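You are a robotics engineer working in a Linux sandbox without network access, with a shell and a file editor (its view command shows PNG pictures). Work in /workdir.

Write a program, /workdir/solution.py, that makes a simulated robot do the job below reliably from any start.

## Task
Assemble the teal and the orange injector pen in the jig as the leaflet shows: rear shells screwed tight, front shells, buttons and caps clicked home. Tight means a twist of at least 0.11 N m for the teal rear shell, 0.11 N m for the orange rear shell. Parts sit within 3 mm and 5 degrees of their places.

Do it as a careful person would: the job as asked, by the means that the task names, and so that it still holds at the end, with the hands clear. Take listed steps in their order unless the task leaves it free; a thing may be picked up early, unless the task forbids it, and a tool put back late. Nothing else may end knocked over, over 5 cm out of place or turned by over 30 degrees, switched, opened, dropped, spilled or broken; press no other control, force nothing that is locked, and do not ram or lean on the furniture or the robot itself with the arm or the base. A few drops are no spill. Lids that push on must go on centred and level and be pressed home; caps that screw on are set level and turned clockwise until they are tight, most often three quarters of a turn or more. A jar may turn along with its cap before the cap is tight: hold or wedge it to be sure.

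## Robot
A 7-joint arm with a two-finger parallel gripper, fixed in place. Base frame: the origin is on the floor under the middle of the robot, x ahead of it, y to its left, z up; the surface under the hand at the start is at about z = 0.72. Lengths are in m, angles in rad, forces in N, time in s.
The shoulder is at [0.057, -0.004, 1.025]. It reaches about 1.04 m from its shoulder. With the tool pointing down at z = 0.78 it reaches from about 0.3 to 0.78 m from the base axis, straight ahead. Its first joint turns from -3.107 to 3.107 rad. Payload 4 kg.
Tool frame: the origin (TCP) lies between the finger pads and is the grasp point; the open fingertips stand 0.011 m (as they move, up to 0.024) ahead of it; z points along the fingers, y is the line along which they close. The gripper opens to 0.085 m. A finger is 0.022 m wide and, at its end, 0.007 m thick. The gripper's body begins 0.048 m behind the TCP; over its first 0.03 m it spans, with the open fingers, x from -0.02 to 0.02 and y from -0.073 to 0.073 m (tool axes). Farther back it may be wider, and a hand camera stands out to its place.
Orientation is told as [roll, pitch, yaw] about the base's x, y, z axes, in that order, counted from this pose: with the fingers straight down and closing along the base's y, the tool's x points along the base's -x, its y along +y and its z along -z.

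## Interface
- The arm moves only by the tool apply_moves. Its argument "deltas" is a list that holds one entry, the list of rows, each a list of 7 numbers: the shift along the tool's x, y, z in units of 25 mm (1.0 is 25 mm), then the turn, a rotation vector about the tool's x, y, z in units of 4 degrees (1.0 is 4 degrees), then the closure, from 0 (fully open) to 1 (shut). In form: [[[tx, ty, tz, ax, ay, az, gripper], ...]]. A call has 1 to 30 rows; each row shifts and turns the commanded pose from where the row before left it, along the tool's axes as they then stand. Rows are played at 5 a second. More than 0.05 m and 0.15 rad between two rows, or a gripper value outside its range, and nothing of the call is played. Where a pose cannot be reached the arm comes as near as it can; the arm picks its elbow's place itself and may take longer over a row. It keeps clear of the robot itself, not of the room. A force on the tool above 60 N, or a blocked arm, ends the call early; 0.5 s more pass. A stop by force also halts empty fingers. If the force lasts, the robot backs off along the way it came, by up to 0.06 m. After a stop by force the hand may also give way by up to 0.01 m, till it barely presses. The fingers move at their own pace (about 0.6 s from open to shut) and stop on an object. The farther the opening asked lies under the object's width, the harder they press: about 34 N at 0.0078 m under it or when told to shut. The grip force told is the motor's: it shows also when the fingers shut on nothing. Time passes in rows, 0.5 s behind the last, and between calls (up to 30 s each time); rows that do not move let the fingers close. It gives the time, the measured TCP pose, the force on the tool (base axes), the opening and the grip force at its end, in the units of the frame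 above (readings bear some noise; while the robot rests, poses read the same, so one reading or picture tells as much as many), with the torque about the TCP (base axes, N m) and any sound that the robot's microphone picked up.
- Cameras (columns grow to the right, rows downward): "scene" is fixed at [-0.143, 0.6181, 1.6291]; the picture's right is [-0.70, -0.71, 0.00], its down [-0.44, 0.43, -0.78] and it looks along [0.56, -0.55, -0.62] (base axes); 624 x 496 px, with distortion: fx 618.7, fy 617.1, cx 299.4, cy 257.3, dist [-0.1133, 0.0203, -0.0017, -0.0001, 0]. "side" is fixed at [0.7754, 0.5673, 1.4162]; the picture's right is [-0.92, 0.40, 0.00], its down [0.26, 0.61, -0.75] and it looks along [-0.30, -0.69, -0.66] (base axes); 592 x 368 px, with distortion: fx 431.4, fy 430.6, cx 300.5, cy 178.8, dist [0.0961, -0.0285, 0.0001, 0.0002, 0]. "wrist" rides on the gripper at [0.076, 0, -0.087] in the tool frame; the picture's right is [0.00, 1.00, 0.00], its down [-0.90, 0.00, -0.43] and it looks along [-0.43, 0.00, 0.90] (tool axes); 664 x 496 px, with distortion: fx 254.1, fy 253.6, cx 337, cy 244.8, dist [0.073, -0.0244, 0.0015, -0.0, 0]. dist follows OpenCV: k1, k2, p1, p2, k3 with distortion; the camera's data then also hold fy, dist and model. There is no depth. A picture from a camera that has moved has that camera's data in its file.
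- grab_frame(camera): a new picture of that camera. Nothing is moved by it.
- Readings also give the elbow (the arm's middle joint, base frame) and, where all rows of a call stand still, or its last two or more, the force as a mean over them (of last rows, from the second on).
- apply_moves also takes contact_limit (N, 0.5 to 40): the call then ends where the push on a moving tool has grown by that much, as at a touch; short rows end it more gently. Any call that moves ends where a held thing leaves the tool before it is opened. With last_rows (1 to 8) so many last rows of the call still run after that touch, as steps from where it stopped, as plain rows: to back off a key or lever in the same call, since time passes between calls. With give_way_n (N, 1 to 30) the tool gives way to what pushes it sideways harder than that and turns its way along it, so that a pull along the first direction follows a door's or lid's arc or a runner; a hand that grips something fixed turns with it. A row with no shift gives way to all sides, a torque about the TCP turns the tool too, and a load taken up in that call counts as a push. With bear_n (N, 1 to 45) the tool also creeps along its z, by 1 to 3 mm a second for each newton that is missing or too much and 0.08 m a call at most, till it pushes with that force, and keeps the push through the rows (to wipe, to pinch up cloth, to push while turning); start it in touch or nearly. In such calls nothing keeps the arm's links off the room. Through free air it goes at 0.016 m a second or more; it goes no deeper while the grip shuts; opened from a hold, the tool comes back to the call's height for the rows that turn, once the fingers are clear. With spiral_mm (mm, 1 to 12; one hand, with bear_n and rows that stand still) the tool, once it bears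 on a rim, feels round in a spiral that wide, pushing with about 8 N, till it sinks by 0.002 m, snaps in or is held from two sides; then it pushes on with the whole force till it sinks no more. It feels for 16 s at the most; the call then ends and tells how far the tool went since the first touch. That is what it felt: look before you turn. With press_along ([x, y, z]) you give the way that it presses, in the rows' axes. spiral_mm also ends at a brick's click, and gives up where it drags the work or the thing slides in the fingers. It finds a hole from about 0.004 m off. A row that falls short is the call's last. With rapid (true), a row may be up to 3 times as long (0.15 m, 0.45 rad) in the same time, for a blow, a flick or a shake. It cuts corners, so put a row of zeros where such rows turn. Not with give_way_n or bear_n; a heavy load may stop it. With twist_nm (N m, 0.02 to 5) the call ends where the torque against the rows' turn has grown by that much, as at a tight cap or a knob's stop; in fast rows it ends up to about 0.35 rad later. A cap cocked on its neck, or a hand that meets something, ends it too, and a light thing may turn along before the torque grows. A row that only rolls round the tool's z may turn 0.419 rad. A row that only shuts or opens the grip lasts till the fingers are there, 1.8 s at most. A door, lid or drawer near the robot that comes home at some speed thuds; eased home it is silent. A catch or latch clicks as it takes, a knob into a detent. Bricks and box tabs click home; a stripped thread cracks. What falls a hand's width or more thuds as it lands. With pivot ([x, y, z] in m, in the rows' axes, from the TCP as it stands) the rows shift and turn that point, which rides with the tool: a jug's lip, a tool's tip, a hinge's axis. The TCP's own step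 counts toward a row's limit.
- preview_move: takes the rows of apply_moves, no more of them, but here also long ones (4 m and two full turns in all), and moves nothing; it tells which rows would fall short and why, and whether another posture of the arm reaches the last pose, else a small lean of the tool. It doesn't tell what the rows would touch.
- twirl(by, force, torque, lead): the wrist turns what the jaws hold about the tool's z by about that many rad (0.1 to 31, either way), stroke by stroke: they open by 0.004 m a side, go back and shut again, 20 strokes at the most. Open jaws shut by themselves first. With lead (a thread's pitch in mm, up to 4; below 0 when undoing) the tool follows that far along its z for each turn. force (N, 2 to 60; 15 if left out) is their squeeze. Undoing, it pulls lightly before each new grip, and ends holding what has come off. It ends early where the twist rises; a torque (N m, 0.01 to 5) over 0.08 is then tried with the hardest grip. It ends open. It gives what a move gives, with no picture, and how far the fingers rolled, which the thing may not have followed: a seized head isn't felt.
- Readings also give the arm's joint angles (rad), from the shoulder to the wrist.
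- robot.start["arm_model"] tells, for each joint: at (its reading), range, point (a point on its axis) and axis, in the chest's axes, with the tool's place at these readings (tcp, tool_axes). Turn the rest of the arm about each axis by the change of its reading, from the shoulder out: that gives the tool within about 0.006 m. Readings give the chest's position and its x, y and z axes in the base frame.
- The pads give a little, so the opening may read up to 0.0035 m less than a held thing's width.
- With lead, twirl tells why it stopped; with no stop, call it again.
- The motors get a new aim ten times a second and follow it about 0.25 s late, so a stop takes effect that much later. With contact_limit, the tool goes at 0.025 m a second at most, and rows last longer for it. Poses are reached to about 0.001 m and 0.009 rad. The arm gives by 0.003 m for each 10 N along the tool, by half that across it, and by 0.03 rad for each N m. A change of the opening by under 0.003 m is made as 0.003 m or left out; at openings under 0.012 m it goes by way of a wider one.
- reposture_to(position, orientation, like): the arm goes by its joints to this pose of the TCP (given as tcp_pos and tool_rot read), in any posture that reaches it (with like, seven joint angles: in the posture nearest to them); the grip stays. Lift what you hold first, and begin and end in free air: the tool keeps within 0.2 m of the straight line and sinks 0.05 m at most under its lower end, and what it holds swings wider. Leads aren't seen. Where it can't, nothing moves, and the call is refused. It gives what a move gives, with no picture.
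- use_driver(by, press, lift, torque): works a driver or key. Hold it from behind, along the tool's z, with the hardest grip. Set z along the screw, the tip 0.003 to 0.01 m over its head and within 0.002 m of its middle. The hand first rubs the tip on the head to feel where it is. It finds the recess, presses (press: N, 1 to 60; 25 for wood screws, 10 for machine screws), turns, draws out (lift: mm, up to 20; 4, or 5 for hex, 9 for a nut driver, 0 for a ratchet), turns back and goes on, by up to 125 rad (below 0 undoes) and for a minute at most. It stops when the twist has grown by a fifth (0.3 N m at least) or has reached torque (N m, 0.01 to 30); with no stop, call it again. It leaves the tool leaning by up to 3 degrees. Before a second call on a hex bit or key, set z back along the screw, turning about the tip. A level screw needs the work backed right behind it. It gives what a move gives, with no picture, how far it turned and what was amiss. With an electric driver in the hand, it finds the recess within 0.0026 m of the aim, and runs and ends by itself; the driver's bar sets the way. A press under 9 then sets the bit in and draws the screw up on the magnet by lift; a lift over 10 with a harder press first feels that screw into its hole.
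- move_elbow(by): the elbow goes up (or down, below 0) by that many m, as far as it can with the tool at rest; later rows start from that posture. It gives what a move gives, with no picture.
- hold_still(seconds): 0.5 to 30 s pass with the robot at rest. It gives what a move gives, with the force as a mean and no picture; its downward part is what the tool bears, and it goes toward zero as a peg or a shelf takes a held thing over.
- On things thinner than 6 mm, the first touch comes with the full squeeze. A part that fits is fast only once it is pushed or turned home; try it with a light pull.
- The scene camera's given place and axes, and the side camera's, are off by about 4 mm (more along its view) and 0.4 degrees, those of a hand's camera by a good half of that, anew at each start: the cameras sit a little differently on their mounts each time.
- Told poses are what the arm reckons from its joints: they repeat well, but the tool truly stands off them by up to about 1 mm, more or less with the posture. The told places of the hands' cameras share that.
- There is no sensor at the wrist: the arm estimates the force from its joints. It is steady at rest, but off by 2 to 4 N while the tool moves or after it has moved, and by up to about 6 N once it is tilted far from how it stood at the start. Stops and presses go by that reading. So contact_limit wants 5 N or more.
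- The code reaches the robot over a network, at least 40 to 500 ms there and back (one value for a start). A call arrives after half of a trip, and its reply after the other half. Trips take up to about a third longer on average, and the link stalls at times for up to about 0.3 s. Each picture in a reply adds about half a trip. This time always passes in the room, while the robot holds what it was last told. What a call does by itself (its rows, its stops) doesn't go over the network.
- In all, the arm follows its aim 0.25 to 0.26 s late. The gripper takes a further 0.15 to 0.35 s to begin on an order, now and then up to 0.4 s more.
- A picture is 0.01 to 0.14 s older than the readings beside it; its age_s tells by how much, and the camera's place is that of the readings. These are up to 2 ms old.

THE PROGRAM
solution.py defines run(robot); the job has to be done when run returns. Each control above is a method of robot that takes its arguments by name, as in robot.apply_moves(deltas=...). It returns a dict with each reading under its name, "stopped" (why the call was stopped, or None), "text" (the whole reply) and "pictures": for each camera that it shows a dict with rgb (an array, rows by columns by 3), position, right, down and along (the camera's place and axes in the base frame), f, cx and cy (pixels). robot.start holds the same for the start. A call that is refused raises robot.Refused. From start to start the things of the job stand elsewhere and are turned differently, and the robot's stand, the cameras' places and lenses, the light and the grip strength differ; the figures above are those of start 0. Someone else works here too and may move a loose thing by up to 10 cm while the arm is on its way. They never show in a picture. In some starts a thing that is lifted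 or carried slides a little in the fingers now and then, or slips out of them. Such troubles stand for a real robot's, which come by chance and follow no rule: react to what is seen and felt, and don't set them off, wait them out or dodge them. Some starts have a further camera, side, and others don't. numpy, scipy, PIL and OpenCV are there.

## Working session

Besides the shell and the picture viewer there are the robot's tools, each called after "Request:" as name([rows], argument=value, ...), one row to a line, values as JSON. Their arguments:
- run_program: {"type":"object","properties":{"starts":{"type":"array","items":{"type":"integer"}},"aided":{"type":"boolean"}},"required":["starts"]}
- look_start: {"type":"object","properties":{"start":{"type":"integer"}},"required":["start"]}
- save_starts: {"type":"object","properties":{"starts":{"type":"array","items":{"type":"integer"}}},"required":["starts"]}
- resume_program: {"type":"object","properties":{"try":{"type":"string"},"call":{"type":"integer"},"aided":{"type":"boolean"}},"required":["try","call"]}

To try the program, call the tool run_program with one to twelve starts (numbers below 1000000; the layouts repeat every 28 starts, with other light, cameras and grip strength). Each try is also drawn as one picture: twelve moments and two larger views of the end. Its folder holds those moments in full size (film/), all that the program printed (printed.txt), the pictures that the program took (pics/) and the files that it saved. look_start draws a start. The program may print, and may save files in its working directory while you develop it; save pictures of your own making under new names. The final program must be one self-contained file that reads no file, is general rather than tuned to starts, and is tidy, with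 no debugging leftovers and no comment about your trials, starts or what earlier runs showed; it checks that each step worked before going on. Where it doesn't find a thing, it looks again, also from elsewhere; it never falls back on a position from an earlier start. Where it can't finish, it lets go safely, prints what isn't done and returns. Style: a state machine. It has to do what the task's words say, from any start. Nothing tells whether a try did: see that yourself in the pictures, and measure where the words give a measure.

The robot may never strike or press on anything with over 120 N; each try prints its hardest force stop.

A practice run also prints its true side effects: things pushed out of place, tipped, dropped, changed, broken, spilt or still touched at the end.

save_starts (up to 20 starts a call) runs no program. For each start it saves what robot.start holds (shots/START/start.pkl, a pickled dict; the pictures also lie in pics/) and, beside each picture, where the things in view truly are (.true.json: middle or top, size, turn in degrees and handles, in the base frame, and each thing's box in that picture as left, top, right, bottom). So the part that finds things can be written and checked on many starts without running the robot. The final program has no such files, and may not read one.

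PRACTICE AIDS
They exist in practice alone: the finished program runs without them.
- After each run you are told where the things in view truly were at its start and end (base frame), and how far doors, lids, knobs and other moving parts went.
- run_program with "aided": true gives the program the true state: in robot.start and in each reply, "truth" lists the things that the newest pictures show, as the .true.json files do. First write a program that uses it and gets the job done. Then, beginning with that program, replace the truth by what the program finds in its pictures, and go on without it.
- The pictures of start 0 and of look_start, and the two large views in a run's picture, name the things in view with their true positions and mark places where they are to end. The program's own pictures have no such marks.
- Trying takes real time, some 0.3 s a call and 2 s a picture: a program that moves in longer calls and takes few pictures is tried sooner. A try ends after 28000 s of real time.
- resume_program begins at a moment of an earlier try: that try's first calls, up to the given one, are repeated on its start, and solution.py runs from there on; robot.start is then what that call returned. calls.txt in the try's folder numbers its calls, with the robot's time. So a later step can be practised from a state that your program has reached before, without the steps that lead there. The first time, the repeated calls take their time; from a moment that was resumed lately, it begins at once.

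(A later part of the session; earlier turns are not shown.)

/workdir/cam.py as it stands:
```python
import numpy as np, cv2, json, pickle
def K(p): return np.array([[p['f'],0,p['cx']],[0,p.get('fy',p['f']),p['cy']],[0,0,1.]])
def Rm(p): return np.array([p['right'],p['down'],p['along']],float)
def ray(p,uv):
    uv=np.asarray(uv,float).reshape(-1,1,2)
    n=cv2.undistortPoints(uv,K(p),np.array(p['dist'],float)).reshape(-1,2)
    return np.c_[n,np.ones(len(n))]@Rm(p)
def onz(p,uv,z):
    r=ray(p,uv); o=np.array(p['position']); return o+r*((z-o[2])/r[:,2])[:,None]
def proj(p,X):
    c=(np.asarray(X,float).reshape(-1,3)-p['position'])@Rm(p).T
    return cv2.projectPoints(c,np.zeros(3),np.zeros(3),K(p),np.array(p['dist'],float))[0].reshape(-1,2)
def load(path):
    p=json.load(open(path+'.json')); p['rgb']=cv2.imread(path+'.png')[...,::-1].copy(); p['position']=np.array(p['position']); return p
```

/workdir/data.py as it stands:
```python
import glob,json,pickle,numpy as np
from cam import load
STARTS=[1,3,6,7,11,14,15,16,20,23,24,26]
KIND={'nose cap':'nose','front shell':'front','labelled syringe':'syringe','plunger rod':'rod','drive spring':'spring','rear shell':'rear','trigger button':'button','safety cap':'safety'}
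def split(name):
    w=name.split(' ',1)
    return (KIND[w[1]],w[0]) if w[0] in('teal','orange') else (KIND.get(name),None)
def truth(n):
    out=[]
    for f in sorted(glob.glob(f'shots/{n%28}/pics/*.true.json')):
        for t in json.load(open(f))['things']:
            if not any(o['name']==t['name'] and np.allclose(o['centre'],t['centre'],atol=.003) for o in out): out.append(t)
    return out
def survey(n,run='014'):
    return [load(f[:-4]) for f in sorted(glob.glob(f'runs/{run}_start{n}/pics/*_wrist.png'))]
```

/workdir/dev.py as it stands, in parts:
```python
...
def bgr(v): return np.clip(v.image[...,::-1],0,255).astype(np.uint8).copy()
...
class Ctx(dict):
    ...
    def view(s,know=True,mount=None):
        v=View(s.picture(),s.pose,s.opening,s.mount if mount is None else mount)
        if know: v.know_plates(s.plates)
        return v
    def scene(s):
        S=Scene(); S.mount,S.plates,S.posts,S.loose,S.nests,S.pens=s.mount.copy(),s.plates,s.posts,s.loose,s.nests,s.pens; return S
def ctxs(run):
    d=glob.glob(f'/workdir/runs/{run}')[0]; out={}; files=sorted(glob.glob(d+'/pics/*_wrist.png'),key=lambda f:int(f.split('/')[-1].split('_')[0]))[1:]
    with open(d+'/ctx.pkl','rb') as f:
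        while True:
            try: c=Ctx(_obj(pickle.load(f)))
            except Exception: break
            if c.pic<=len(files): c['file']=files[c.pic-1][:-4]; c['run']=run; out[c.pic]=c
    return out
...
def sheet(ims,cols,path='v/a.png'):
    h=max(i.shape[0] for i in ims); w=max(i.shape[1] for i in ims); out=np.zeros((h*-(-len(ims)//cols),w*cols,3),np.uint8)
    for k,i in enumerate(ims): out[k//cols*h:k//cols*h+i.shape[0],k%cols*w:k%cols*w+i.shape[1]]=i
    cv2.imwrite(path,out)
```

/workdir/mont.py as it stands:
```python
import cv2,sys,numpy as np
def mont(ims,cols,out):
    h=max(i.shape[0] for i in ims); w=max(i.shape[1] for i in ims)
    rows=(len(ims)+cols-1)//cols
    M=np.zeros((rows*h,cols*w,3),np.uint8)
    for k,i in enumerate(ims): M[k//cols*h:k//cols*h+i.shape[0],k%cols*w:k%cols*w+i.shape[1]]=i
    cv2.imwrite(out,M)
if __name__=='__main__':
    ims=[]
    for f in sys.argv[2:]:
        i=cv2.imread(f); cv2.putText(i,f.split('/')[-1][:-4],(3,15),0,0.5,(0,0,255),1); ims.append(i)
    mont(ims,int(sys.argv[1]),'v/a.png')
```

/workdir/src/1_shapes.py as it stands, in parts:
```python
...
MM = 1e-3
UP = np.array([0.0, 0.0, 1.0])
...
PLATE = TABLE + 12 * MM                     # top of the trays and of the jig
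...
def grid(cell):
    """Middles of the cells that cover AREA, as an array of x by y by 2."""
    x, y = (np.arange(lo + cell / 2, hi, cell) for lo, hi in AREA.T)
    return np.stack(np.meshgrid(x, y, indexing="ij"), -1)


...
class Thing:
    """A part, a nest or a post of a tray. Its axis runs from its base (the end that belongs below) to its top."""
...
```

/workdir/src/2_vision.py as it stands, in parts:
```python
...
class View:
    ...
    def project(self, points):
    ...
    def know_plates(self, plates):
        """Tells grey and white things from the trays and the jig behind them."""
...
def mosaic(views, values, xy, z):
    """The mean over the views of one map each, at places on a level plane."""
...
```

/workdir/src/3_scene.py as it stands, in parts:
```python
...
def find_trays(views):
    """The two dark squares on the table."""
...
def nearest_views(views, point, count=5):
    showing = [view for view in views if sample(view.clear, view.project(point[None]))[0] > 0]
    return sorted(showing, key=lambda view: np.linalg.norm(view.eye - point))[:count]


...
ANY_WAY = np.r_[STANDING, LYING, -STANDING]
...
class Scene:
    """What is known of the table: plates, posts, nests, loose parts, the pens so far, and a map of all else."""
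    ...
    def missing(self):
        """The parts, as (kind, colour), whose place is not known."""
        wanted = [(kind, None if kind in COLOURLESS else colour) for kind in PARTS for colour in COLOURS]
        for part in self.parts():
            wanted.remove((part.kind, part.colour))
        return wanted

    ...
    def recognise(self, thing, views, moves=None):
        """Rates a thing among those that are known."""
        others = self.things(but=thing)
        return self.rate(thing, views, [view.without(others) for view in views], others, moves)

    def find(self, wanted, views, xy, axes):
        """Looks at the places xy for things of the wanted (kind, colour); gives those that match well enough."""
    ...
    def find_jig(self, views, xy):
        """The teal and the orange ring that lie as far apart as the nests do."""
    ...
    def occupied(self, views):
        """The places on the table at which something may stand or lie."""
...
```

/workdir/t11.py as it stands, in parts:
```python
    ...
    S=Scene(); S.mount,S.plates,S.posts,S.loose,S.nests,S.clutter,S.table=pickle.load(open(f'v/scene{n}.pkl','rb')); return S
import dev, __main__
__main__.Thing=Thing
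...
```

```bash
cd /workdir && grep -v '^$' runs/017_start26/printed.txt | grep -E -A3 '^(insert|push)|probe|^choose' | grep -E 'probe|^choose|bear_n|snap|contact_limit' | cut -c1-150 | head -90
```

```text
choose [call 39 t 59.1 cpu 32] ('nose cap', 'teal')
      call 54 t 112.6 rows 2 {'contact_limit': 8} p [439.3, 146.3, 756.3] F [-0.1, 0.5, 2.8] Mz 0.06 w 15.1 ff 28.7  
choose [call 57 t 115.2 cpu 35] ('nose cap', 'teal')
      call 71 t 135.1 rows 2 {'contact_limit': 8} p [575.1, 140.3, 775.2] F [-1.1, -0.6, 5.8] Mz -0.01 w 28.3 ff 27.5  
choose [call 74 t 137.2 cpu 37] ('nose cap', 'orange')
      call 88 t 153.8 rows 2 {'contact_limit': 8} p [382.2, -242.2, 767.1] F [-0.2, -1.8, 5.5] Mz 0.06 w 16.0 ff 28.2  
choose [call 91 t 156.2 cpu 38] ('nose cap', 'orange')
      call 105 t 173.3 rows 2 {'contact_limit': 8} p [575.8, 51.0, 775.5] F [-1.5, -0.8, 7.8] Mz 0.13 w 28.8 ff 27.8  
choose [call 108 t 176.1 cpu 40] ('front shell', 'teal')
      call 122 t 195.2 rows 2 {'contact_limit': 8} p [575.5, 140.9, 797.4] F [-1.5, -0.2, 8.2] Mz 0.07 w 28.8 ff 22.9  
      call 123 t 197.4 rows 8 {'bear_n': 12} p [576.3, 141.3, 796.9] F [-1.8, -0.5, 11.7] Mz 0.09 w 28.8 ff 23.0  
      call 125 t 201.0 rows 8 {'bear_n': 28} p [578.0, 141.3, 785.8] F [-6.1, -1.7, 25.7] Mz 0.03 w 27.9 ff 27.0  
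choose [call 129 t 204.6 cpu 42] ('front shell', 'orange')
      call 143 t 223.9 rows 2 {'contact_limit': 8} p [575.8, 51.0, 800.7] F [1.1, 0.3, 3.7] Mz 0.15 w 28.8 ff 27.5  stopped in row 2: the force on the
      call 144 t 226.1 rows 8 {'bear_n': 12} p [576.2, 51.1, 800.3] F [0.1, 0.3, 11.6] Mz 0.14 w 28.8 ff 27.4  
      call 146 t 229.2 rows 8 {'bear_n': 28} p [578.2, 50.7, 786.4] F [-1.7, -0.7, 20.6] Mz 0.16 w 28.3 ff 26.2  
choose [call 150 t 232.8 cpu 44] ('syringe', 'teal')
      call 164 t 252.6 rows 3 {'contact_limit': 8} p [575.8, 140.9, 835.2] F [-0.4, -1.6, 3.8] Mz 0.09 w 19.9 ff 22.0  stopped in row 3: the force on 
choose [call 167 t 255.0 cpu 46] ('syringe', 'orange')
      call 181 t 276.2 rows 3 {'contact_limit': 8} p [576.1, 51.1, 834.4] F [-1.0, 0.3, 7.2] Mz 0.06 w 20.8 ff 23.1  
choose [call 184 t 279.0 cpu 47] ('plunger rod', 'teal')
      call 198 t 295.7 rows 2 {'contact_limit': 8} p [575.1, 140.9, 865.0] F [-1.3, 0.8, 6.9] Mz 0.04 w 10.5 ff 28.0  
choose [call 201 t 298.1 cpu 49] ('plunger rod', 'orange')
      call 215 t 314.3 rows 2 {'contact_limit': 8} p [575.5, 51.4, 864.7] F [-0.1, -0.1, 6.7] Mz 0.18 w 10.5 ff 28.1  
choose [call 218 t 316.8 cpu 50] ('spring', 'teal')
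      call 232 t 334.8 rows 2 {'contact_limit': 8} p [575.2, 140.9, 872.5] F [-0.4, -1.8, 2.8] Mz 0.1 w 15.5 ff 24.3  
choose [call 235 t 337.1 cpu 52] ('spring', 'orange')
      call 249 t 357.4 rows 2 {'contact_limit': 8} p [576.0, 51.0, 871.4] F [-1.2, -1.0, 7.5] Mz 0.15 w 16.0 ff 26.8  
choose [call 252 t 360.2 cpu 55] ('rear shell', 'teal')
      call 266 t 383.4 rows 3 {'contact_limit': 8} p [575.2, 141.6, 865.9] F [-1.6, -0.4, 8.0] Mz 0.14 w 28.8 ff 27.2  
choose [call 269 t 386.4 cpu 58] ('rear shell', 'teal')
      probe rear z 0.846 yaw -7.0 front -118.0 rel 111.0 tilt 0
      call 281 t 427.3 rows 21 {'bear_n': 12} p [575.7, 140.4, 872.9] F [-0.3, 0.1, 11.2] Mz 0.09 w 28.3 ff 27.5  
      probe rear z 0.845 yaw 56.0 front -157.0 rel -147.0 tilt 1
      call 287 t 447.0 rows 21 {'bear_n': 12} p [575.7, 141.3, 873.4] F [-1.1, -1.5, 14.0] Mz -0.02 w 27.9 ff 28.0  
      probe rear z 0.844 yaw 119.0 front 172.0 rel -53.0 tilt 0
      call 293 t 466.8 rows 21 {'bear_n': 12} p [576.5, 141.4, 874.6] F [-0.1, 0.6, 11.4] Mz 0.02 w 27.9 ff 27.7  
      probe rear z 0.842 yaw -179.0 front 132.0 rel 49.0 tilt 0
      call 299 t 483.1 rows 21 {'bear_n': 40, 'twist_nm': 0.3} p [577.0, 140.6, 840.5] F [-0.7, -1.6, 5.9] Mz -0.05 w 28.3 ff 28.4  stopped in row 11:
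      probe rear z 0.842 yaw 120.0 front 99.0 rel 21.0 tilt 1
      call 305 t 493.1 rows 21 {'bear_n': 40, 'twist_nm': 0.3} p [578.1, 141.3, 842.2] F [-2.8, -3.4, 4.8] Mz -0.04 w 27.9 ff 27.8  stopped in row 10:
      probe rear z 0.842 yaw 91.0 front 70.0 rel 21.0 tilt 1
choose [call 311 t 498.9 cpu 59] ('rear shell', 'orange')
      call 325 t 523.9 rows 3 {'contact_limit': 8} p [575.1, 51.1, 884.2] F [-0.2, -0.5, 7.0] Mz -0.01 w 28.8 ff 27.8  
choose [call 328 t 526.7 cpu 61] ('rear shell', 'orange')
      probe rear z 0.847 yaw 51.0 front -66.0 rel 117.0 tilt 0
      call 340 t 565.9 rows 21 {'bear_n': 12} p [576.2, 50.7, 874.5] F [-2.6, -0.4, 10.4] Mz 0.04 w 28.3 ff 27.4  
      probe rear z 0.845 yaw 113.0 front -92.0 rel -155.0 tilt 0
      call 346 t 585.7 rows 21 {'bear_n': 12} p [576.5, 50.5, 874.1] F [-0.9, 1.0, 10.3] Mz 0.08 w 28.3 ff 27.5  
      probe rear z 0.843 yaw 174.0 front -133.0 rel -53.0 tilt 0
      call 352 t 605.8 rows 21 {'bear_n': 12} p [576.0, 49.9, 873.6] F [-2.4, -0.8, 10.2] Mz 0.07 w 28.3 ff 28.0  
      probe rear z 0.842 yaw -126.0 front 179.0 rel 55.0 tilt 0
      call 358 t 618.8 rows 21 {'bear_n': 40, 'twist_nm': 0.3} p [578.0, 50.2, 842.4] F [-1.9, -0.2, 5.6] Mz 0.08 w 27.9 ff 28.3  stopped in row 9: th
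      probe rear z 0.842 yaw -139.0 front -178.0 rel 39.0 tilt 1
      probe rear z 0.841 yaw -173.0 front 158.0 rel 29.0 tilt 1
choose [call 370 t 634.0 cpu 62] ('trigger button', 'teal')
      call 384 t 655.1 rows 2 {'contact_limit': 8} p [575.9, 141.5, 909.8] F [-0.3, -0.5, 8.3] Mz 0.21 w 20.8 ff 27.9 snap 
      call 385 t 657.3 rows 8 {'bear_n': 12} p [575.7, 141.7, 909.6] F [0.2, -0.6, 11.1] Mz 0.16 w 20.8 ff 28.1  
choose [call 389 t 660.7 cpu 65] ('trigger button', 'orange')
      call 403 t 679.0 rows 2 {'contact_limit': 8} p [576.6, 51.1, 908.8] F [0.6, 0.9, 7.1] Mz 0.08 w 20.8 ff 22.6 snap 
      call 404 t 681.2 rows 8 {'bear_n': 12} p [577.0, 51.4, 908.6] F [0.3, 0.8, 12.4] Mz 0.15 w 20.8 ff 21.8  
choose [call 408 t 684.5 cpu 67] ('safety cap', 'teal')
      call 422 t 703.0 rows 2 {'contact_limit': 8} p [575.9, 141.4, 906.6] F [-0.5, 0.2, 7.1] Mz 0.14 w 27.9 ff 27.1  
      call 423 t 705.2 rows 8 {'bear_n': 12} p [576.3, 142.1, 906.0] F [-0.2, -0.6, 12.3] Mz 0.22 w 27.9 ff 27.2  
      call 425 t 708.4 rows 8 {'bear_n': 28} p [577.3, 143.1, 901.5] F [-1.3, 0.1, 26.2] Mz 0.2 w 27.9 ff 27.1 snap 
choose [call 429 t 711.7 cpu 70] ('safety cap', 'orange')
      call 443 t 730.7 rows 2 {'contact_limit': 8} p [575.0, 50.0, 906.2] F [-1.0, -0.6, 5.2] Mz 0.17 w 28.3 ff 27.0  
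      call 444 t 732.9 rows 8 {'bear_n': 12} p [576.0, 50.8, 905.1] F [-1.4, 0.9, 12.5] Mz 0.09 w 28.3 ff 27.4 snap 
choose [call 448 t 736.2 cpu 72] 
```

```bash
cd /workdir && for s in 16 20 24; do echo == $s; grep -v '^$' runs/017_start$s/printed.txt | grep -B6 -m1 'Setback' | cut -c1-220; done; echo == 3;  grep -v '^$' runs/017_start3/printed.txt | head -36 | cut -c1-200
```

```text
== 16
   pic 55 recognise teal syringe 0.00 (0.0, 0.64, 0.0) base [624.8, -10.2, 739.6] true-est [0.2, 0.2, -0.6] tilt 1 yaw -71.0
choose [call 149 t 213.9 cpu 41] ('syringe', 'orange')
   orange syringe at [715.0, -413.0, 761.0] ax [0.0, 0.0, 1.0] -> [625.0, -100.0, 739.0] ax [0.0, 0.0, 1.0] tilt 20 base [-24.0, 0.0, 96.0] room [12.0, 12.0] drop 0.0 pick [0.24, -0.25, -0.79] place [0.35, -0.0, -0.0]
approach [call 149 t 213.9 cpu 41] 
      call 150 t 215.4 rows 1 {} p [623.9, -10.6, 854.6] F [-0.3, -0.7, -0.1] Mz -0.09 w 32.5 ff 0.0  
   pic 56 recognise orange syringe 0.11 (0.53, 0.57, 0.2) base [713.9, -412.7, 720.0] true-est [0.1, -0.3, 0.0] tilt 0 yaw 114.0
Setback in state approach: the orange syringe is not where it was
== 20
   pic 55 recognise orange front shell 0.56 (0.63, 0.5, 0.5) base [624.9, 100.1, 737.2] true-est [0.1, -0.1, -1.2] tilt 0 yaw -65.0
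choose [call 149 t 252.5 cpu 45] ('syringe', 'teal')
   teal syringe at [783.0, 423.0, 761.0] ax [0.0, 0.0, 1.0] -> [625.0, 190.0, 739.0] ax [0.0, 0.0, 1.0] tilt 30 base [-43.0, 0.0, 88.0] room [12.0, 12.0] drop 0.0 pick [0.52, -0.0, -0.0] place [0.37, 0.37, 0.79]
approach [call 149 t 252.5 cpu 45] 
      call 150 t 255.1 rows 1 {} p [625.5, 100.0, 838.2] F [-1.1, 0.4, -0.5] Mz -0.01 w 33.1 ff 0.1  
   pic 56 recognise teal syringe 0.00 (0.0, 0.55, 0.0) base [783.4, 422.9, 720.0] true-est [-0.4, 0.1, 0.0] tilt 0 yaw -56.0
Setback in state approach: the teal syringe is not where it was
== 24
   pic 49 recognise orange front shell 0.62 (0.78, 0.49, 0.5) base [724.3, 49.0, 737.2] true-est [0.7, 1.0, -1.2] tilt 0 yaw -54.0
choose [call 132 t 214.0 cpu 41] ('syringe', 'teal')
   teal syringe at [858.0, 257.0, 761.0] ax [0.0, 0.0, 1.0] -> [725.0, 139.0, 739.0] ax [0.0, 0.0, 1.0] tilt 30 base [-43.0, 0.0, 88.0] room [12.0, 12.0] drop 0.0 pick [0.52, -0.0, -0.0] place [0.51, -0.14, -0.26]
approach [call 132 t 214.0 cpu 41] 
      call 133 t 215.9 rows 1 {} p [724.6, 48.4, 837.2] F [-0.7, 0.4, 1.2] Mz -0.2 w 32.8 ff 0.1  
   pic 50 recognise teal syringe 0.00 (0.0, 0.5, 0.0) base [858.0, 256.9, 720.0] true-est [0.0, 1.1, 0.0] tilt 0 yaw -108.0
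Setback in state approach: the teal syringe is not where it was
== 3
begin [call 0 t 0 cpu 0] 
      call 1 t 5.2 rows 0 reposture_to p [495.3, -70.7, 1030.2] F [-0.1, -0.1, -0.6] Mz -0.02 w 85.2 ff 0.1  
survey [call 1 t 5.2 cpu 0] 
   mount [1.6, -1.3, -3.7, 0.2, 2.0, -0.8] missing [] posts 16
     orange trigger button [642.0, -218.0, 740.0] [0.0, 0.0, 1.0] (0.93, 0.73, 6.0)
     teal trigger button [665.0, 328.0, 740.0] [0.0, 0.0, 1.0] (0.9, 0.69, 6.6)
     orange nose cap [653.0, -98.0, 748.0] [0.0, 0.0, 1.0] (0.84, 0.71, 6.9)
     teal safety cap [709.0, 200.0, 743.0] [0.0, 0.0, 1.0] (0.81, 0.71, 6.9)
     orange safety cap [714.0, -104.0, 743.0] [0.0, 0.0, 1.0] (0.88, 0.62, 7.8)
     teal nose cap [648.0, 209.0, 748.0] [0.0, 0.0, 1.0] (0.81, 0.66, 6.5)
     orange syringe [799.0, -119.0, 773.0] [0.0, 0.0, 1.0] (0.85, 0.6, 4.4)
     orange rear shell [765.0, -229.0, 774.0] [0.0, 0.0, 1.0] (0.76, 0.61, 4.9)
     orange front shell [704.0, -223.0, 767.0] [0.0, 0.0, 1.0] (0.71, 0.57, 6.7)
     teal syringe [580.0, 105.0, 761.0] [0.0, 0.0, 1.0] (0.75, 0.53, 5.2)
     teal front shell [727.0, 319.0, 767.0] [0.0, 0.0, 1.0] (0.71, 0.55, 4.9)
     teal rear shell [788.0, 310.0, 774.0] [0.0, 0.0, 1.0] (0.66, 0.57, 4.4)
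     plunger rod [707.0, -283.0, 749.0] [0.0, 0.0, 1.0] (0.9, 0.42, 6.1)
     spring [567.0, 365.0, 737.0] [0.0, 0.0, 1.0] (0.76, 0.42, 4.6)
     plunger rod [578.0, 58.0, 749.0] [0.0, 0.0, 1.0] (0.85, 0.36, 6.5)
     spring [859.0, -471.0, 728.0] [0.02, 1.0, -0.0] (0.56, 0.41, 2.2)
choose [call 39 t 52.6 cpu 30] ('nose cap', 'teal')
   teal nose cap at [648.0, 209.0, 748.0] ax [0.0, 0.0, 1.0] -> [675.0, 90.0, 732.0] ax [0.0, 0.0, 1.0] tilt 0 base [0.0, 0.0, 44.0] room [12.0, 12.0] drop 0.0 pick [-0.0, 0.0, -0.0] place [-0.0, 0.0,
approach [call 39 t 52.6 cpu 31] 
      call 40 t 83.0 rows 1 {} p [509.4, 387.1, 939.4] F [0.8, 0.0, 2.1] Mz -0.09 w 41.3 ff 0.1  
   pic 20 recognise teal nose cap 0.71 (0.77, 0.65, 0.8) base [647.8, 209.2, 732.0] true-est [0.2, 0.8, 0.0] tilt 0 yaw -99.0
   pic 21 recognise teal nose cap 0.73 (0.81, 0.66, 1.6) base [647.8, 209.2, 732.0] true-est [0.2, 0.8, 0.0] tilt 0 yaw -99.0
grasp [call 44 t 89.2 cpu 32] 
      call 45 t 90.8 rows 2 {'contact_limit': 10} p [648.5, 208.9, 776.1] F [-0.4, 0.5, 2.5] Mz 0.15 w 41.3 ff 0.0  
      call 46 t 92.6 rows 1 {} p [648.3, 209.1, 776.0] F [0.2, 0.8, 1.5] Mz 0.08 w 28.8 ff 32.3  
   pic 22 held seen-held [-0.3, 0.1, 0.1] axis [-0.1, -0.0, 0.0] share 0.62 true-est [0.1, 0.2, -0.0] tilt 1 yaw -98.0
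carry [call 47 t 92.6 cpu 32] 
line_up [call 48 t 95.2 cpu 32] 
   pic 23 held seen-held [-1.9, 0.2, 3.3] axis [-4.9, -0.0, 0.2] share 0.69 true-est [-0.3, 0.2, -0.1] tilt 1 yaw -79.0
   pic 23 pen [674.9, 90.0] share 0.72 
   pic 24 held seen-held [-2.6, 0.2, 2.9] axis [-3.5, -0.0, 0.1] share 0.61 true-est [-0.6, 0.5, 0.7] tilt 1 yaw -78.0
   pic 24 pen [675.0, 89.8] share 0.64 
```

```bash
cd /workdir && for s in 1 6 11 15 16 20 24 26 0; do echo == $s; grep -v '^$' runs/017_start$s/printed.txt | grep -m1 -E 'mount' | cut -c1-220;  done; grep -v '^$' runs/013_start2/printed.txt | head -30 | cut -c1-200
```

```text
== 1
   mount [2.9, 1.1, -2.1, -2.6, 1.0, -6.4] missing [] posts 16
== 6
   mount [3.1, -0.4, -0.9, -0.6, -0.4, 1.7] missing [] posts 16
== 11
   mount [1.3, 0.9, -4.1, 3.9, 1.1, -2.4] missing [] posts 16
== 15
   mount [1.6, 1.3, 1.2, -0.8, 0.3, -2.1] missing [] posts 16
== 16
   mount [1.0, 2.0, 3.2, -2.5, 1.8, -5.1] missing [] posts 16
== 20
   mount [2.6, 0.2, 2.1, -0.9, -0.1, -1.7] missing [] posts 16
== 24
   mount [0.9, 2.3, 2.3, 1.8, -3.4, -0.2] missing [] posts 16
== 26
   mount [1.3, -0.4, -1.0, -1.2, 4.3, -4.2] missing [] posts 16
== 0
   mount [-0.6, -0.9, 4.6, -4.7, 3.9, -4.8] missing [] posts 16
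rel 222.6 [0.6754, 0.0901, 0.8712] [-0.004, -0.004, 0.616] j7 -2.677 F [1.6, 0.7, -0.1] M 0.04 38.7   ([([0.675, 0.09, 0.771], -168.0, 0), ([0.675, 0.09, 0.84], -162.0, 0)], 'rel', 6.0)
back 229.3 [0.6752, 0.0901, 0.8706] [-0.002, -0.003, -0.468] j7 2.042 F [0.9, -0.2, 0.0] M 0.33 0.0  
side 30 0 0.3 232.1 [0.6755, 0.0903, 0.8707] [-0.002, -0.003, -0.469] j7 2.04 F [0.6, -0.2, 3.4] M 0.32 44.8  
press 233.6 [0.6763, 0.0905, 0.8704] [-0.004, -0.005, -0.471] j7 2.042 F [-3.1, -1.3, 30.0] M 0.28 44.4  
turn 238.0 [0.6765, 0.0903, 0.8703] [0.0, -0.003, -0.969] j7 1.58 F [-3.9, -1.5, 29.8] M 0.24 44.8   [([0.676, 0.091, 0.771], 169.0, 0), ([0.676, 0.091, 0.84], 169.0, 0)] rel 0.0
rel 240.9 [0.6751, 0.0898, 0.8708] [0.002, -0.002, -0.97] j7 1.578 F [2.6, -1.0, -0.5] M -0.02 45.3  
side 40 0 0.3 241.9 [0.6754, 0.09, 0.8707] [0.0, -0.002, -0.97] j7 1.58 F [1.4, -0.9, 2.8] M -0.03 44.7  
press 243.4 [0.6766, 0.0908, 0.8702] [-0.002, -0.003, -0.972] j7 1.583 F [-4.7, -2.6, 37.8] M 0.01 44.9  
turn 244.4 [0.6764, 0.0915, 0.8706] [-0.003, -0.009, -0.991] j7 1.562 F [0.1, -1.2, 4.3] M 0.19 45.0  stopped in row 3: the torque grew by the [([0.675, 0.091, 0.771], 168.0, 1), ([0.676, 0.092, 0.84]
rel 246.4 [0.6761, 0.09, 0.8714] [0.0, -0.009, -0.99] j7 1.562 F [1.1, 0.7, 0.4] M 0.2 44.9  
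side 45 0 0.3 247.3 [0.6762, 0.0902, 0.8708] [0.002, -0.009, -0.99] j7 1.562 F [1.1, 1.2, 0.8] M 0.26 44.9  
press 248.9 [0.6775, 0.0908, 0.8701] [0.002, -0.013, -0.991] j7 1.564 F [-5.3, -1.1, 39.8] M 0.07 45.0  
turn 250.3 [0.6786, 0.0898, 0.8697] [-0.003, -0.021, -1.065] j7 1.497 F [-0.5, -0.5, 4.3] M 0.33 45.0  stopped in row 4: the torque grew by the [([0.676, 0.091, 0.771], 165.0, 1), ([0.678, 0.091, 0.84
rel 252.4 [0.6759, 0.0899, 0.8712] [0.004, -0.026, -1.065] j7 1.484 F [2.6, -0.3, 0.0] M 0.06 44.9  
side 40 0.006 0.3 253.4 [0.6761, 0.0925, 0.8698] [-0.003, -0.04, -1.066] j7 1.471 F [1.7, -4.6, 1.5] M 0.21 44.7  
press 254.9 [0.6778, 0.0929, 0.8691] [-0.003, -0.038, -1.066] j7 1.48 F [-4.9, -6.1, 37.6] M 0.25 45.5  
turn 256.4 [0.6773, 0.0933, 0.8698] [-0.007, -0.037, -1.15] j7 1.408 F [-0.9, -1.1, 3.3] M 0.19 45.1  stopped in row 4: the torque grew by the [([0.676, 0.091, 0.771], 160.0, 2), ([0.677, 0.093, 0.841
rel 259.1 [0.6755, 0.0903, 0.8696] [0.003, -0.028, -1.15] j7 1.407 F [1.1, 3.2, -0.3] M 0.03 44.7  
side 40 0.012 0.3 260.1 [0.6757, 0.0959, 0.8699] [-0.012, -0.059, -1.156] j7 1.386 F [0.3, -6.3, 3.4] M 0.17 45.0  
press 261.6 [0.6773, 0.0963, 0.8688] [-0.009, -0.052, -1.155] j7 1.395 F [-6.4, -6.3, 37.3] M -0.03 45.4  
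turn 262.6 [0.6772, 0.0965, 0.8694] [-0.014, -0.05, -1.174] j7 1.384 F [-1.3, -0.3, 3.8] M 0.35 44.5  stopped in row 3: the torque grew by the [([0.676, 0.092, 0.771], 158.0, 3), ([0.677, 0.096, 0.841
rel 264.6 [0.6751, 0.0918, 0.8695] [0.0, -0.035, -1.173] j7 1.388 F [1.2, 5.1, 0.0] M 0.12 44.7  
side 40 0.012 0.4 265.6 [0.6755, 0.0969, 0.8697] [-0.016, -0.066, -1.178] j7 1.368 F [-0.4, -3.5, 2.9] M 0.18 44.6  
press 267.1 [0.6772, 0.0971, 0.8689] [-0.014, -0.064, -1.18] j7 1.374 F [-7.0, -4.5, 37.4] M 0.07 44.6  
turn 269.7 [0.6776, 0.0976, 0.8691] [-0.012, -0.068, -1.36] j7 1.216 F [-2.0, 0.0, 3.7] M 0.02 44.9  stopped in row 7: the torque grew by the [([0.676, 0.092, 0.772], 148.0, 4), ([0.677, 0.096, 0.841]
rel 271.7 [0.6752, 0.0923, 0.8694] [0.0, -0.051, -1.358] j7 1.218 F [1.8, 5.2, -0.2] M 0.19 45.2  
side 40 0.012 0.5 272.6 [0.676, 0.0974, 0.8691] [-0.01, -0.08, -1.361] j7 1.203 F [0.0, -3.6, 4.4] M -0.06 44.7  
press 274.2 [0.6771, 0.0974, 0.8686] [-0.007, -0.078, -1.365] j7 1.206 F [-6.1, -4.7, 38.9] M 0.19 44.6  
turn 279.0 [0.6777, 0.0999, 0.867] [0.022, -0.059, -1.859] j7 0.757 F [-4.4, -2.4, 39.5] M 0.13 44.5   [([0.676, 0.093, 0.771], 119.0, 4), ([0.677, 0.098, 0.84], 119.0, 4)] rel 0.0
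rel 281.9 [0.6749, 0.0915, 0.8673] [0.012, -0.044, -1.86] j7 0.775 F [-0.3, 6.9, 1.4] M 0.15 45.1  
```

```bash
cd /workdir && cat > t30.py <<'E'
from dev import *
import sys
def survey_views(run,k=0):
    C=ctxs(run); S=[c for c in C.values() if c.state=='survey'][19*k:19*k+19]
    return C,S
if __name__=='__main__':
    C,S=survey_views('017_start3')
    sc=C[20].scene(); views=[c.view(False,sc.mount) for c in S]
    for v in views: v.know_plates(sc.plates)
    sc.loose=[p for p in sc.loose if not(p.kind=='spring' and p.axis[2]<.5)]
    xy=sc.occupied(views)
    f=sc.find(sc.missing(),views,xy,ANY_WAY)
    for s,t in sc.rated: print(round(s,2),t,np.round(t.centre*1e3),np.round(t.axis,2),t.dbg)
    t=Thing('spring',None,np.array([.67,.087,.732]),UP.copy()); print(sc.recognise(t,views),t.dbg,t.base)
    ims=[]
    for p in (t.centre,np.array([.859,-.471,.728])):
        for v in nearest_views(views,p,4):
            x,y=np.int32(v.project(p[None])[0]); im=cv2.copyMakeBorder(bgr(v),50,50,50,50,0)[y:y+100,x:x+100]; ims.append(cv2.resize(im,None,fx=3,fy=3,interpolation=cv2.INTER_CUBIC))
    sheet(ims,4)
E
OMP_NUM_THREADS=1 python3 t30.py
```

```text
0.48 spring [ 859. -471.  728.] [ 0.02  1.   -0.  ] (0.55, 0.41, 2.2)
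0.4 spring [ 866. -459.  729.] [1.   0.01 0.04] (0.51, 0.32, 2.2)
0.48 spring [ 859. -499.  728.] [ 0.02  1.   -0.03] (0.47, 0.48, 1.2)
0.41 spring [ 743. -612.  730.] [ 1.   -0.    0.01] (0.42, 0.4, 2.0)
0.46061253166133453 (0.47, 0.45, 4.8) [0.6703076  0.08615677 0.732     ]
```

View /workdir/v/a.png

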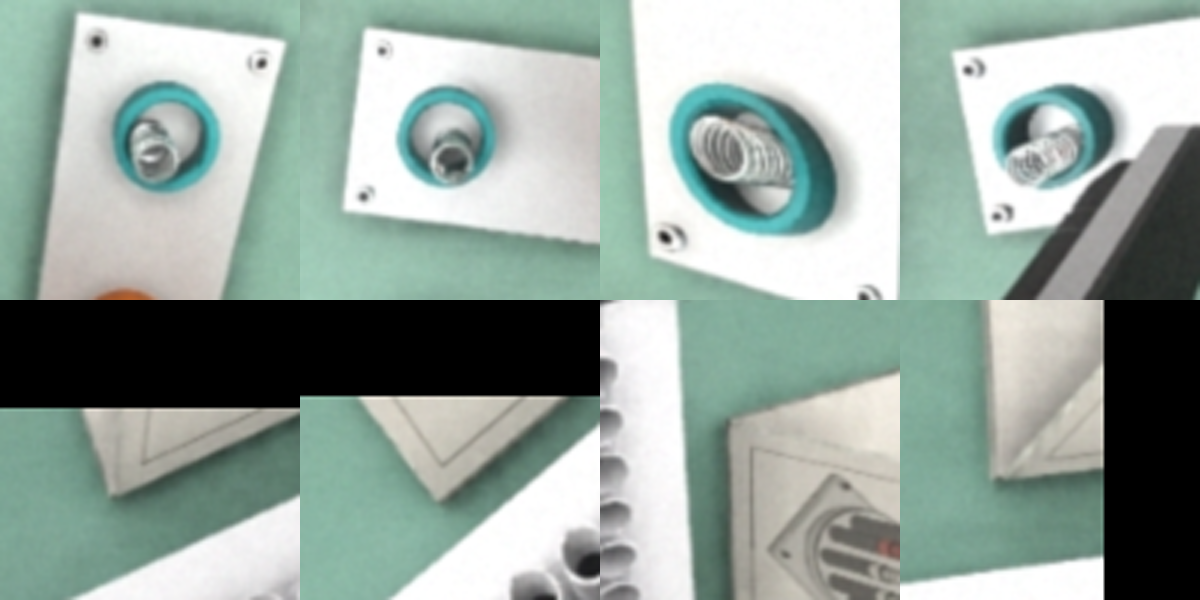

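```bash
cd /workdir && cat > t31.py <<'E'
from t30 import *
ims=[]
for run in ('017_start6','017_start11'):
    C,S=survey_views(run)
    views=[c.view(False,np.zeros(6)) for c in S]
    cell=2*MM; xy=grid(cell)
    print(run,[ (np.round(t.middle,3),round(t.heading,2)) for t in find_trays(views)], views[3].table)
    dark=mosaic(views,[v.looks['dark'] for v in views],xy,PLATE); table=mosaic(views,[v.looks['table'] for v in views],xy,PLATE)
    rgb=np.stack([mosaic(views,[np.ascontiguousarray(v.image[...,k]) for v in views],xy,PLATE) for k in (2,1,0)],-1)
    ims+= [np.uint8(rgb.clip(0,1)*255)[::-1,::-1], np.uint8(np.stack([dark,table,dark],-1).clip(0,1)*255)[::-1,::-1]]
    sc=Scene(); sc.plates=find_trays(views)
    for v in views: v.know_plates(sc.plates)
    print(sc.find_jig(views,sc.occupied(views)))
sheet(ims,2)
E
OMP_NUM_THREADS=1 python3 t31.py
```

```text
017_start6 [(array([0.634, 0.211]), np.float64(0.0)), (array([ 0.612, -0.227]), np.float64(0.14))] [135. 174. 150.]
False
017_start11 [(array([0.591, 0.203]), np.float64(0.56)), (array([ 0.687, -0.204]), np.float64(0.28))] [136. 173. 152.]
False
```

View /workdir/v/a.png

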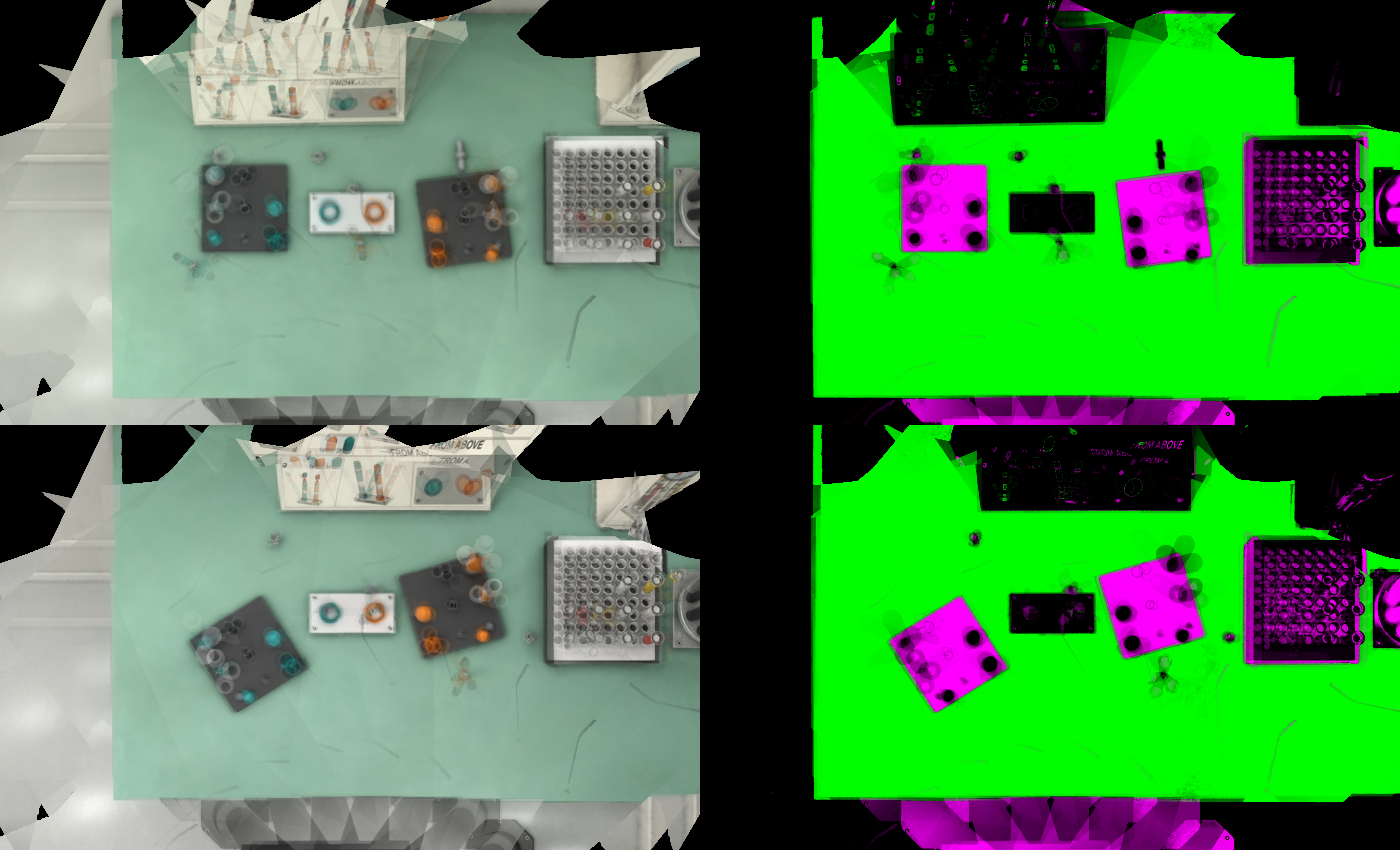

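```bash
cd /workdir && cat > scan.py <<'E'
import re,sys,glob,numpy as np
for d in sorted(glob.glob('runs/'+sys.argv[1]+'*')):
    L=[l for l in open(d+'/printed.txt') if l.strip()]; out=[]
    for i,l in enumerate(L):
        m=re.search(r'true-est \[([^\]]*)\] tilt (\d+)',l)
        if m and (' held ' in l or 'recognise' in l):
            e=np.array(eval(m.group(1)))
            if np.abs(e).max()>2.2 or (' held ' in l and int(m.group(2))>2): out.append(l.strip()[:170])
    print(d,len(out)); [print('   ',o) for o in out[:int(sys.argv[2]) if len(sys.argv)>2 else 4]]
E
python3 scan.py 01[67]; cat data.py | head -40; cat tp.py
```

```text
runs/016_start0 1
    pic 75 recognise spring 0.53 (0.8, 0.35, 2.0) base [538.7, -82.8, 720.0] true-est [2.3, 0.8, 0.0] tilt 0 yaw 66.0
runs/016_start2 0
runs/016_start7 2
    pic 79 recognise spring 0.39 (0.7, 0.34, 0.3) base [725.5, 41.8, 838.4] true-est [-0.5, -0.8, -2.4] tilt 0 yaw 68.0
    pic 80 recognise spring 0.64 (0.85, 0.48, 1.0) base [647.2, -62.7, 720.0] true-est [0.8, -2.3, 0.0] tilt 0 yaw 123.0
runs/017_start0 0
runs/017_start1 0
runs/017_start11 0
runs/017_start15 0
runs/017_start16 2
    pic 47 held seen-held [-1.8, 0.8, 3.8] axis [0.8, 0.0, 0.0] share 0.60 true-est [-1.2, -0.3, -3.3] tilt 1 yaw -53.0
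    pic 48 held seen-held [-1.9, 1.0, 4.8] axis [0.4, 0.0, 0.0] share 0.60 true-est [-1.6, -0.0, -3.4] tilt 1 yaw -53.0
runs/017_start20 0
runs/017_start24 0
runs/017_start26 6
    pic 20 recognise spring 0.42 (0.55, 0.33, 1.0) base [606.2, 180.7, 726.6] true-est [-3.7, 2.8, 0.9] tilt 90 yaw -172.0
    pic 21 recognise spring 0.39 (0.52, 0.29, 2.0) base [606.4, 180.6, 726.1] true-est [-3.5, 3.1, 1.2] tilt 90 yaw -172.0
    pic 22 held seen-held [-2.8, 0.1, 1.7] axis [0.2, -0.0, -0.3] share 0.49 true-est [-0.4, 2.2, 2.2] tilt 89 yaw -161.0
    pic 23 held seen-held [-5.5, -0.1, 2.4] axis [0.6, -0.0, -0.7] share 0.48 true-est [0.3, -1.6, 3.6] tilt 1 yaw -91.0
runs/017_start3 16
    pic 25 held seen-held [2.9, 0.1, -0.5] axis [-1.4, -0.0, 0.0] share 0.09 true-est [0.1, 0.7, 17.7] tilt 5 yaw -74.0
    pic 26 held seen-held [-1.2, 0.2, -4.0] axis [-1.0, -0.0, 0.0] share 0.21 true-est [0.2, 0.5, 18.6] tilt 5 yaw -74.0
    pic 27 held seen-held [2.4, 0.1, 0.5] axis [-1.0, 0.0, 0.0] share 0.10 true-est [-0.0, 0.5, 17.9] tilt 5 yaw -74.0
    pic 28 held seen-held [-1.8, 0.3, -1.7] axis [-1.4, -0.0, 0.0] share 0.21 true-est [0.4, 0.9, 18.4] tilt 5 yaw -74.0
runs/017_start6 19
    pic 175 recognise spring 0.54 (0.81, 0.37, 1.0) base [502.4, -7.1, 720.0] true-est [2.6, 0.1, 0.0] tilt 0 yaw 35.0
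    pic 222 recognise spring 0.54 (0.74, 0.4, 1.0) base [500.9, -3.1, 720.0] true-est [3.1, 1.1, 0.0] tilt 0 yaw 36.0
    pic 283 recognise spring 0.60 (0.8, 0.45, 1.0) base [501.6, -2.0, 720.0] true-est [2.4, 0.0, 0.0] tilt 0 yaw 36.0
    pic 301 recognise spring 0.56 (0.81, 0.39, 1.0) base [501.6, -1.7, 720.0] true-est [2.4, -0.3, 0.0] tilt 0 yaw 35.0
import glob,json,pickle,numpy as np
from cam import load
STARTS=[1,3,6,7,11,14,15,16,20,23,24,26]
KIND={'nose cap':'nose','front shell':'front','labelled syringe':'syringe','plunger rod':'rod','drive spring':'spring','rear shell':'rear','trigger button':'button','safety cap':'safety'}
def split(name):
    w=name.split(' ',1)
    return (KIND[w[1]],w[0]) if w[0] in('teal','orange') else (KIND.get(name),None)
def truth(n):
    out=[]
    for f in sorted(glob.glob(f'shots/{n%28}/pics/*.true.json')):
        for t in json.load(open(f))['things']:
            if not any(o['name']==t['name'] and np.allclose(o['centre'],t['centre'],atol=.003) for o in out): out.append(t)
    return out
def survey(n,run='014'):
    return [load(f[:-4]) for f in sorted(glob.glob(f'runs/{run}_start{n}/pics/*_wrist.png'))]
from dev import *
import pickle
SEAT=dict(zip(list(SHAPES)[:8],np.array([0,4,7,71,104,72,142,143])*MM)); SL=dict(zip(SEAT,np.array([6,12,30,8,10,8,2,4])*MM))
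for k in SEAT: t0=time.time(); g=grasps(k); print(k,len(g[0]),round(time.time()-t0,1))
def desc(m):
    if m is None: return None
    held=m.part.moved(np.linalg.inv(m.pick.pose)); a,b=stance_of(np.array([m.pick.pose,m.place.pose]))
    return f"tilt {np.degrees(np.arctan2(held.axis[0],-held.axis[2])):4.0f} base {(held.base*1e3).round(0)} w {m.width*1e3:.1f} room {(m.pick.opening-m.width)*1e3:.0f} {(m.place.opening-m.width)*1e3:.0f} drop {m.place.drop*1e3:.1f} pick {a.round(2)} place {b.round(2)}"
for n in map(int,sys.argv[1:]):
    S=Scene(); S.mount,S.plates,S.posts,S.loose,S.nests,S.clutter,S.table=pickle.load(open(f'v/scene{n}.pkl','rb')); S.clutter[:]=TABLE
    print('start',n)
    for k in SEAT:
        for c in COLOURS:
            ps=[p for p in S.loose if p.kind==k and p.colour in(c,None)]
            goal=Thing(k,c,S.nests[c].base+SEAT[k]*UP,UP)
            if ps:
                t0=time.time(); R=Relief(S,ps[0]); t1=time.time(); m=R.plan(ps[0],goal,SL[k]); print(f'{c[:1]} {k[:7]:8s}',desc(m),round(t1-t0,1),round(time.time()-t1,1)); S.loose.remove(ps[0])
            if k=='rear shell': goal.base-=6*MM*UP
            S.pens[c].append(goal)
```

```bash
cd /workdir && grep -v '^$' runs/017_start16/printed.txt | grep -B8 -A12 'pic 47 held' | cut -c1-200; python3 - <<'E'
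import json,glob
for n in (6,15,16,26):
    f=sorted(glob.glob(f'/workdir/shots/{n}/pics/*.true.json'))[0]; J=json.load(open(f))
    print(n,[ {k:v for k,v in t.items() if k!='box'} for t in J['things'] if t.get('tilt',0)>20], [k for k in J if k!='things'])
print([t['name'] for t in J['things']])
E
```

```text
   pic 44 recognise orange front shell 0.57 (0.58, 0.57, 0.8) base [532.8, -345.6, 732.0] true-est [0.2, 0.6, 0.0] tilt 0 yaw -76.0
   pic 45 recognise orange front shell 0.57 (0.58, 0.56, 1.6) base [532.7, -345.7, 732.0] true-est [0.3, 0.7, 0.0] tilt 0 yaw -76.0
grasp [call 116 t 172.5 cpu 38] 
      call 117 t 174.8 rows 2 {'contact_limit': 10} p [532.3, -345.8, 796.7] F [-0.9, 1.0, 0.7] Mz 0.13 w 41.2 ff 0.0  
      call 118 t 176.5 rows 1 {} p [532.3, -345.8, 797.0] F [-0.9, 1.0, 0.5] Mz 0.12 w 28.3 ff 28.4  
   pic 46 held seen-held [-1.0, 0.6, 2.2] axis [-0.8, 0.0, 0.0] share 0.49 true-est [-0.5, -0.1, 0.0] tilt 1 yaw -76.0
carry [call 119 t 176.5 cpu 38] 
line_up [call 120 t 179.7 cpu 38] 
   pic 47 held seen-held [-1.8, 0.8, 3.8] axis [0.8, 0.0, 0.0] share 0.60 true-est [-1.2, -0.3, -3.3] tilt 1 yaw -53.0
   pic 47 pen [625.2, -100.3] share 0.64 
   pic 48 held seen-held [-1.9, 1.0, 4.8] axis [0.4, 0.0, 0.0] share 0.60 true-est [-1.6, -0.0, -3.4] tilt 1 yaw -53.0
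   pic 48 pen [625.3, -100.4] share 0.60 
insert [call 124 t 182.9 cpu 39] 
      call 125 t 185.2 rows 2 {'contact_limit': 8} p [625.9, -100.3, 805.8] F [-0.3, -0.2, 1.6] Mz 0.12 w 28.0 ff 28.0  stopped in row 2: the force on the tool changed by as much as was asked; the com
push [call 125 t 185.2 cpu 39] 
      call 126 t 187.4 rows 8 {'bear_n': 12} p [626.6, -100.4, 805.2] F [-1.3, 0.8, 10.7] Mz 0.04 w 28.0 ff 28.5  
      call 128 t 190.5 rows 8 {'bear_n': 28} p [627.5, -100.2, 803.1] F [-4.7, 2.7, 27.4] Mz 0.14 w 28.0 ff 28.6 snap 
release [call 129 t 191.6 cpu 39] 
      call 130 t 192.7 rows 1 {} p [625.2, -100.8, 804.1] F [0.8, -1.5, 0.3] Mz 0.1 w 41.2 ff 0.0  
check [call 131 t 193.9 cpu 39] 
   pic 49 pen [625.0, -100.3] share 0.57 true-est [-0.0, 0.3, 0.0] tilt 0 yaw -54.0
6 [{'name': 'plunger rod', 'centre': [0.742, -0.224, 0.729], 'size': [0.018, 0.018, 0.058], 'yaw': -85.0, 'tilt': 90, 'foot_top_z': [0.718, 0.74]}] ['time_s']
15 [{'name': 'plunger rod', 'centre': [0.502, -0.15, 0.729], 'size': [0.018, 0.018, 0.058], 'yaw': 89.0, 'tilt': 90, 'foot_top_z': [0.716, 0.742]}] ['time_s']
16 [{'name': 'drive spring', 'centre': [0.413, -0.336, 0.728], 'size': [0.016, 0.015, 0.034], 'yaw': 105.0, 'tilt': 90, 'foot_top_z': [0.718, 0.738]}] ['time_s']
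26 [{'name': 'drive spring', 'centre': [0.598, 0.2, 0.728], 'size': [0.016, 0.015, 0.034], 'yaw': -172.0, 'tilt': 90, 'foot_top_z': [0.718, 0.738]}] ['time_s']
['teal nose cap', 'teal labelled syringe', 'plunger rod', 'drive spring', 'orange nose cap', 'orange labelled syringe', 'plunger rod', 'drive spring', 'teal front shell', 'teal rear shell', 'teal trigger button', 'teal safety cap', 'orange front shell', 'orange rear shell', 'orange trigger button', 'orange safety cap']
```

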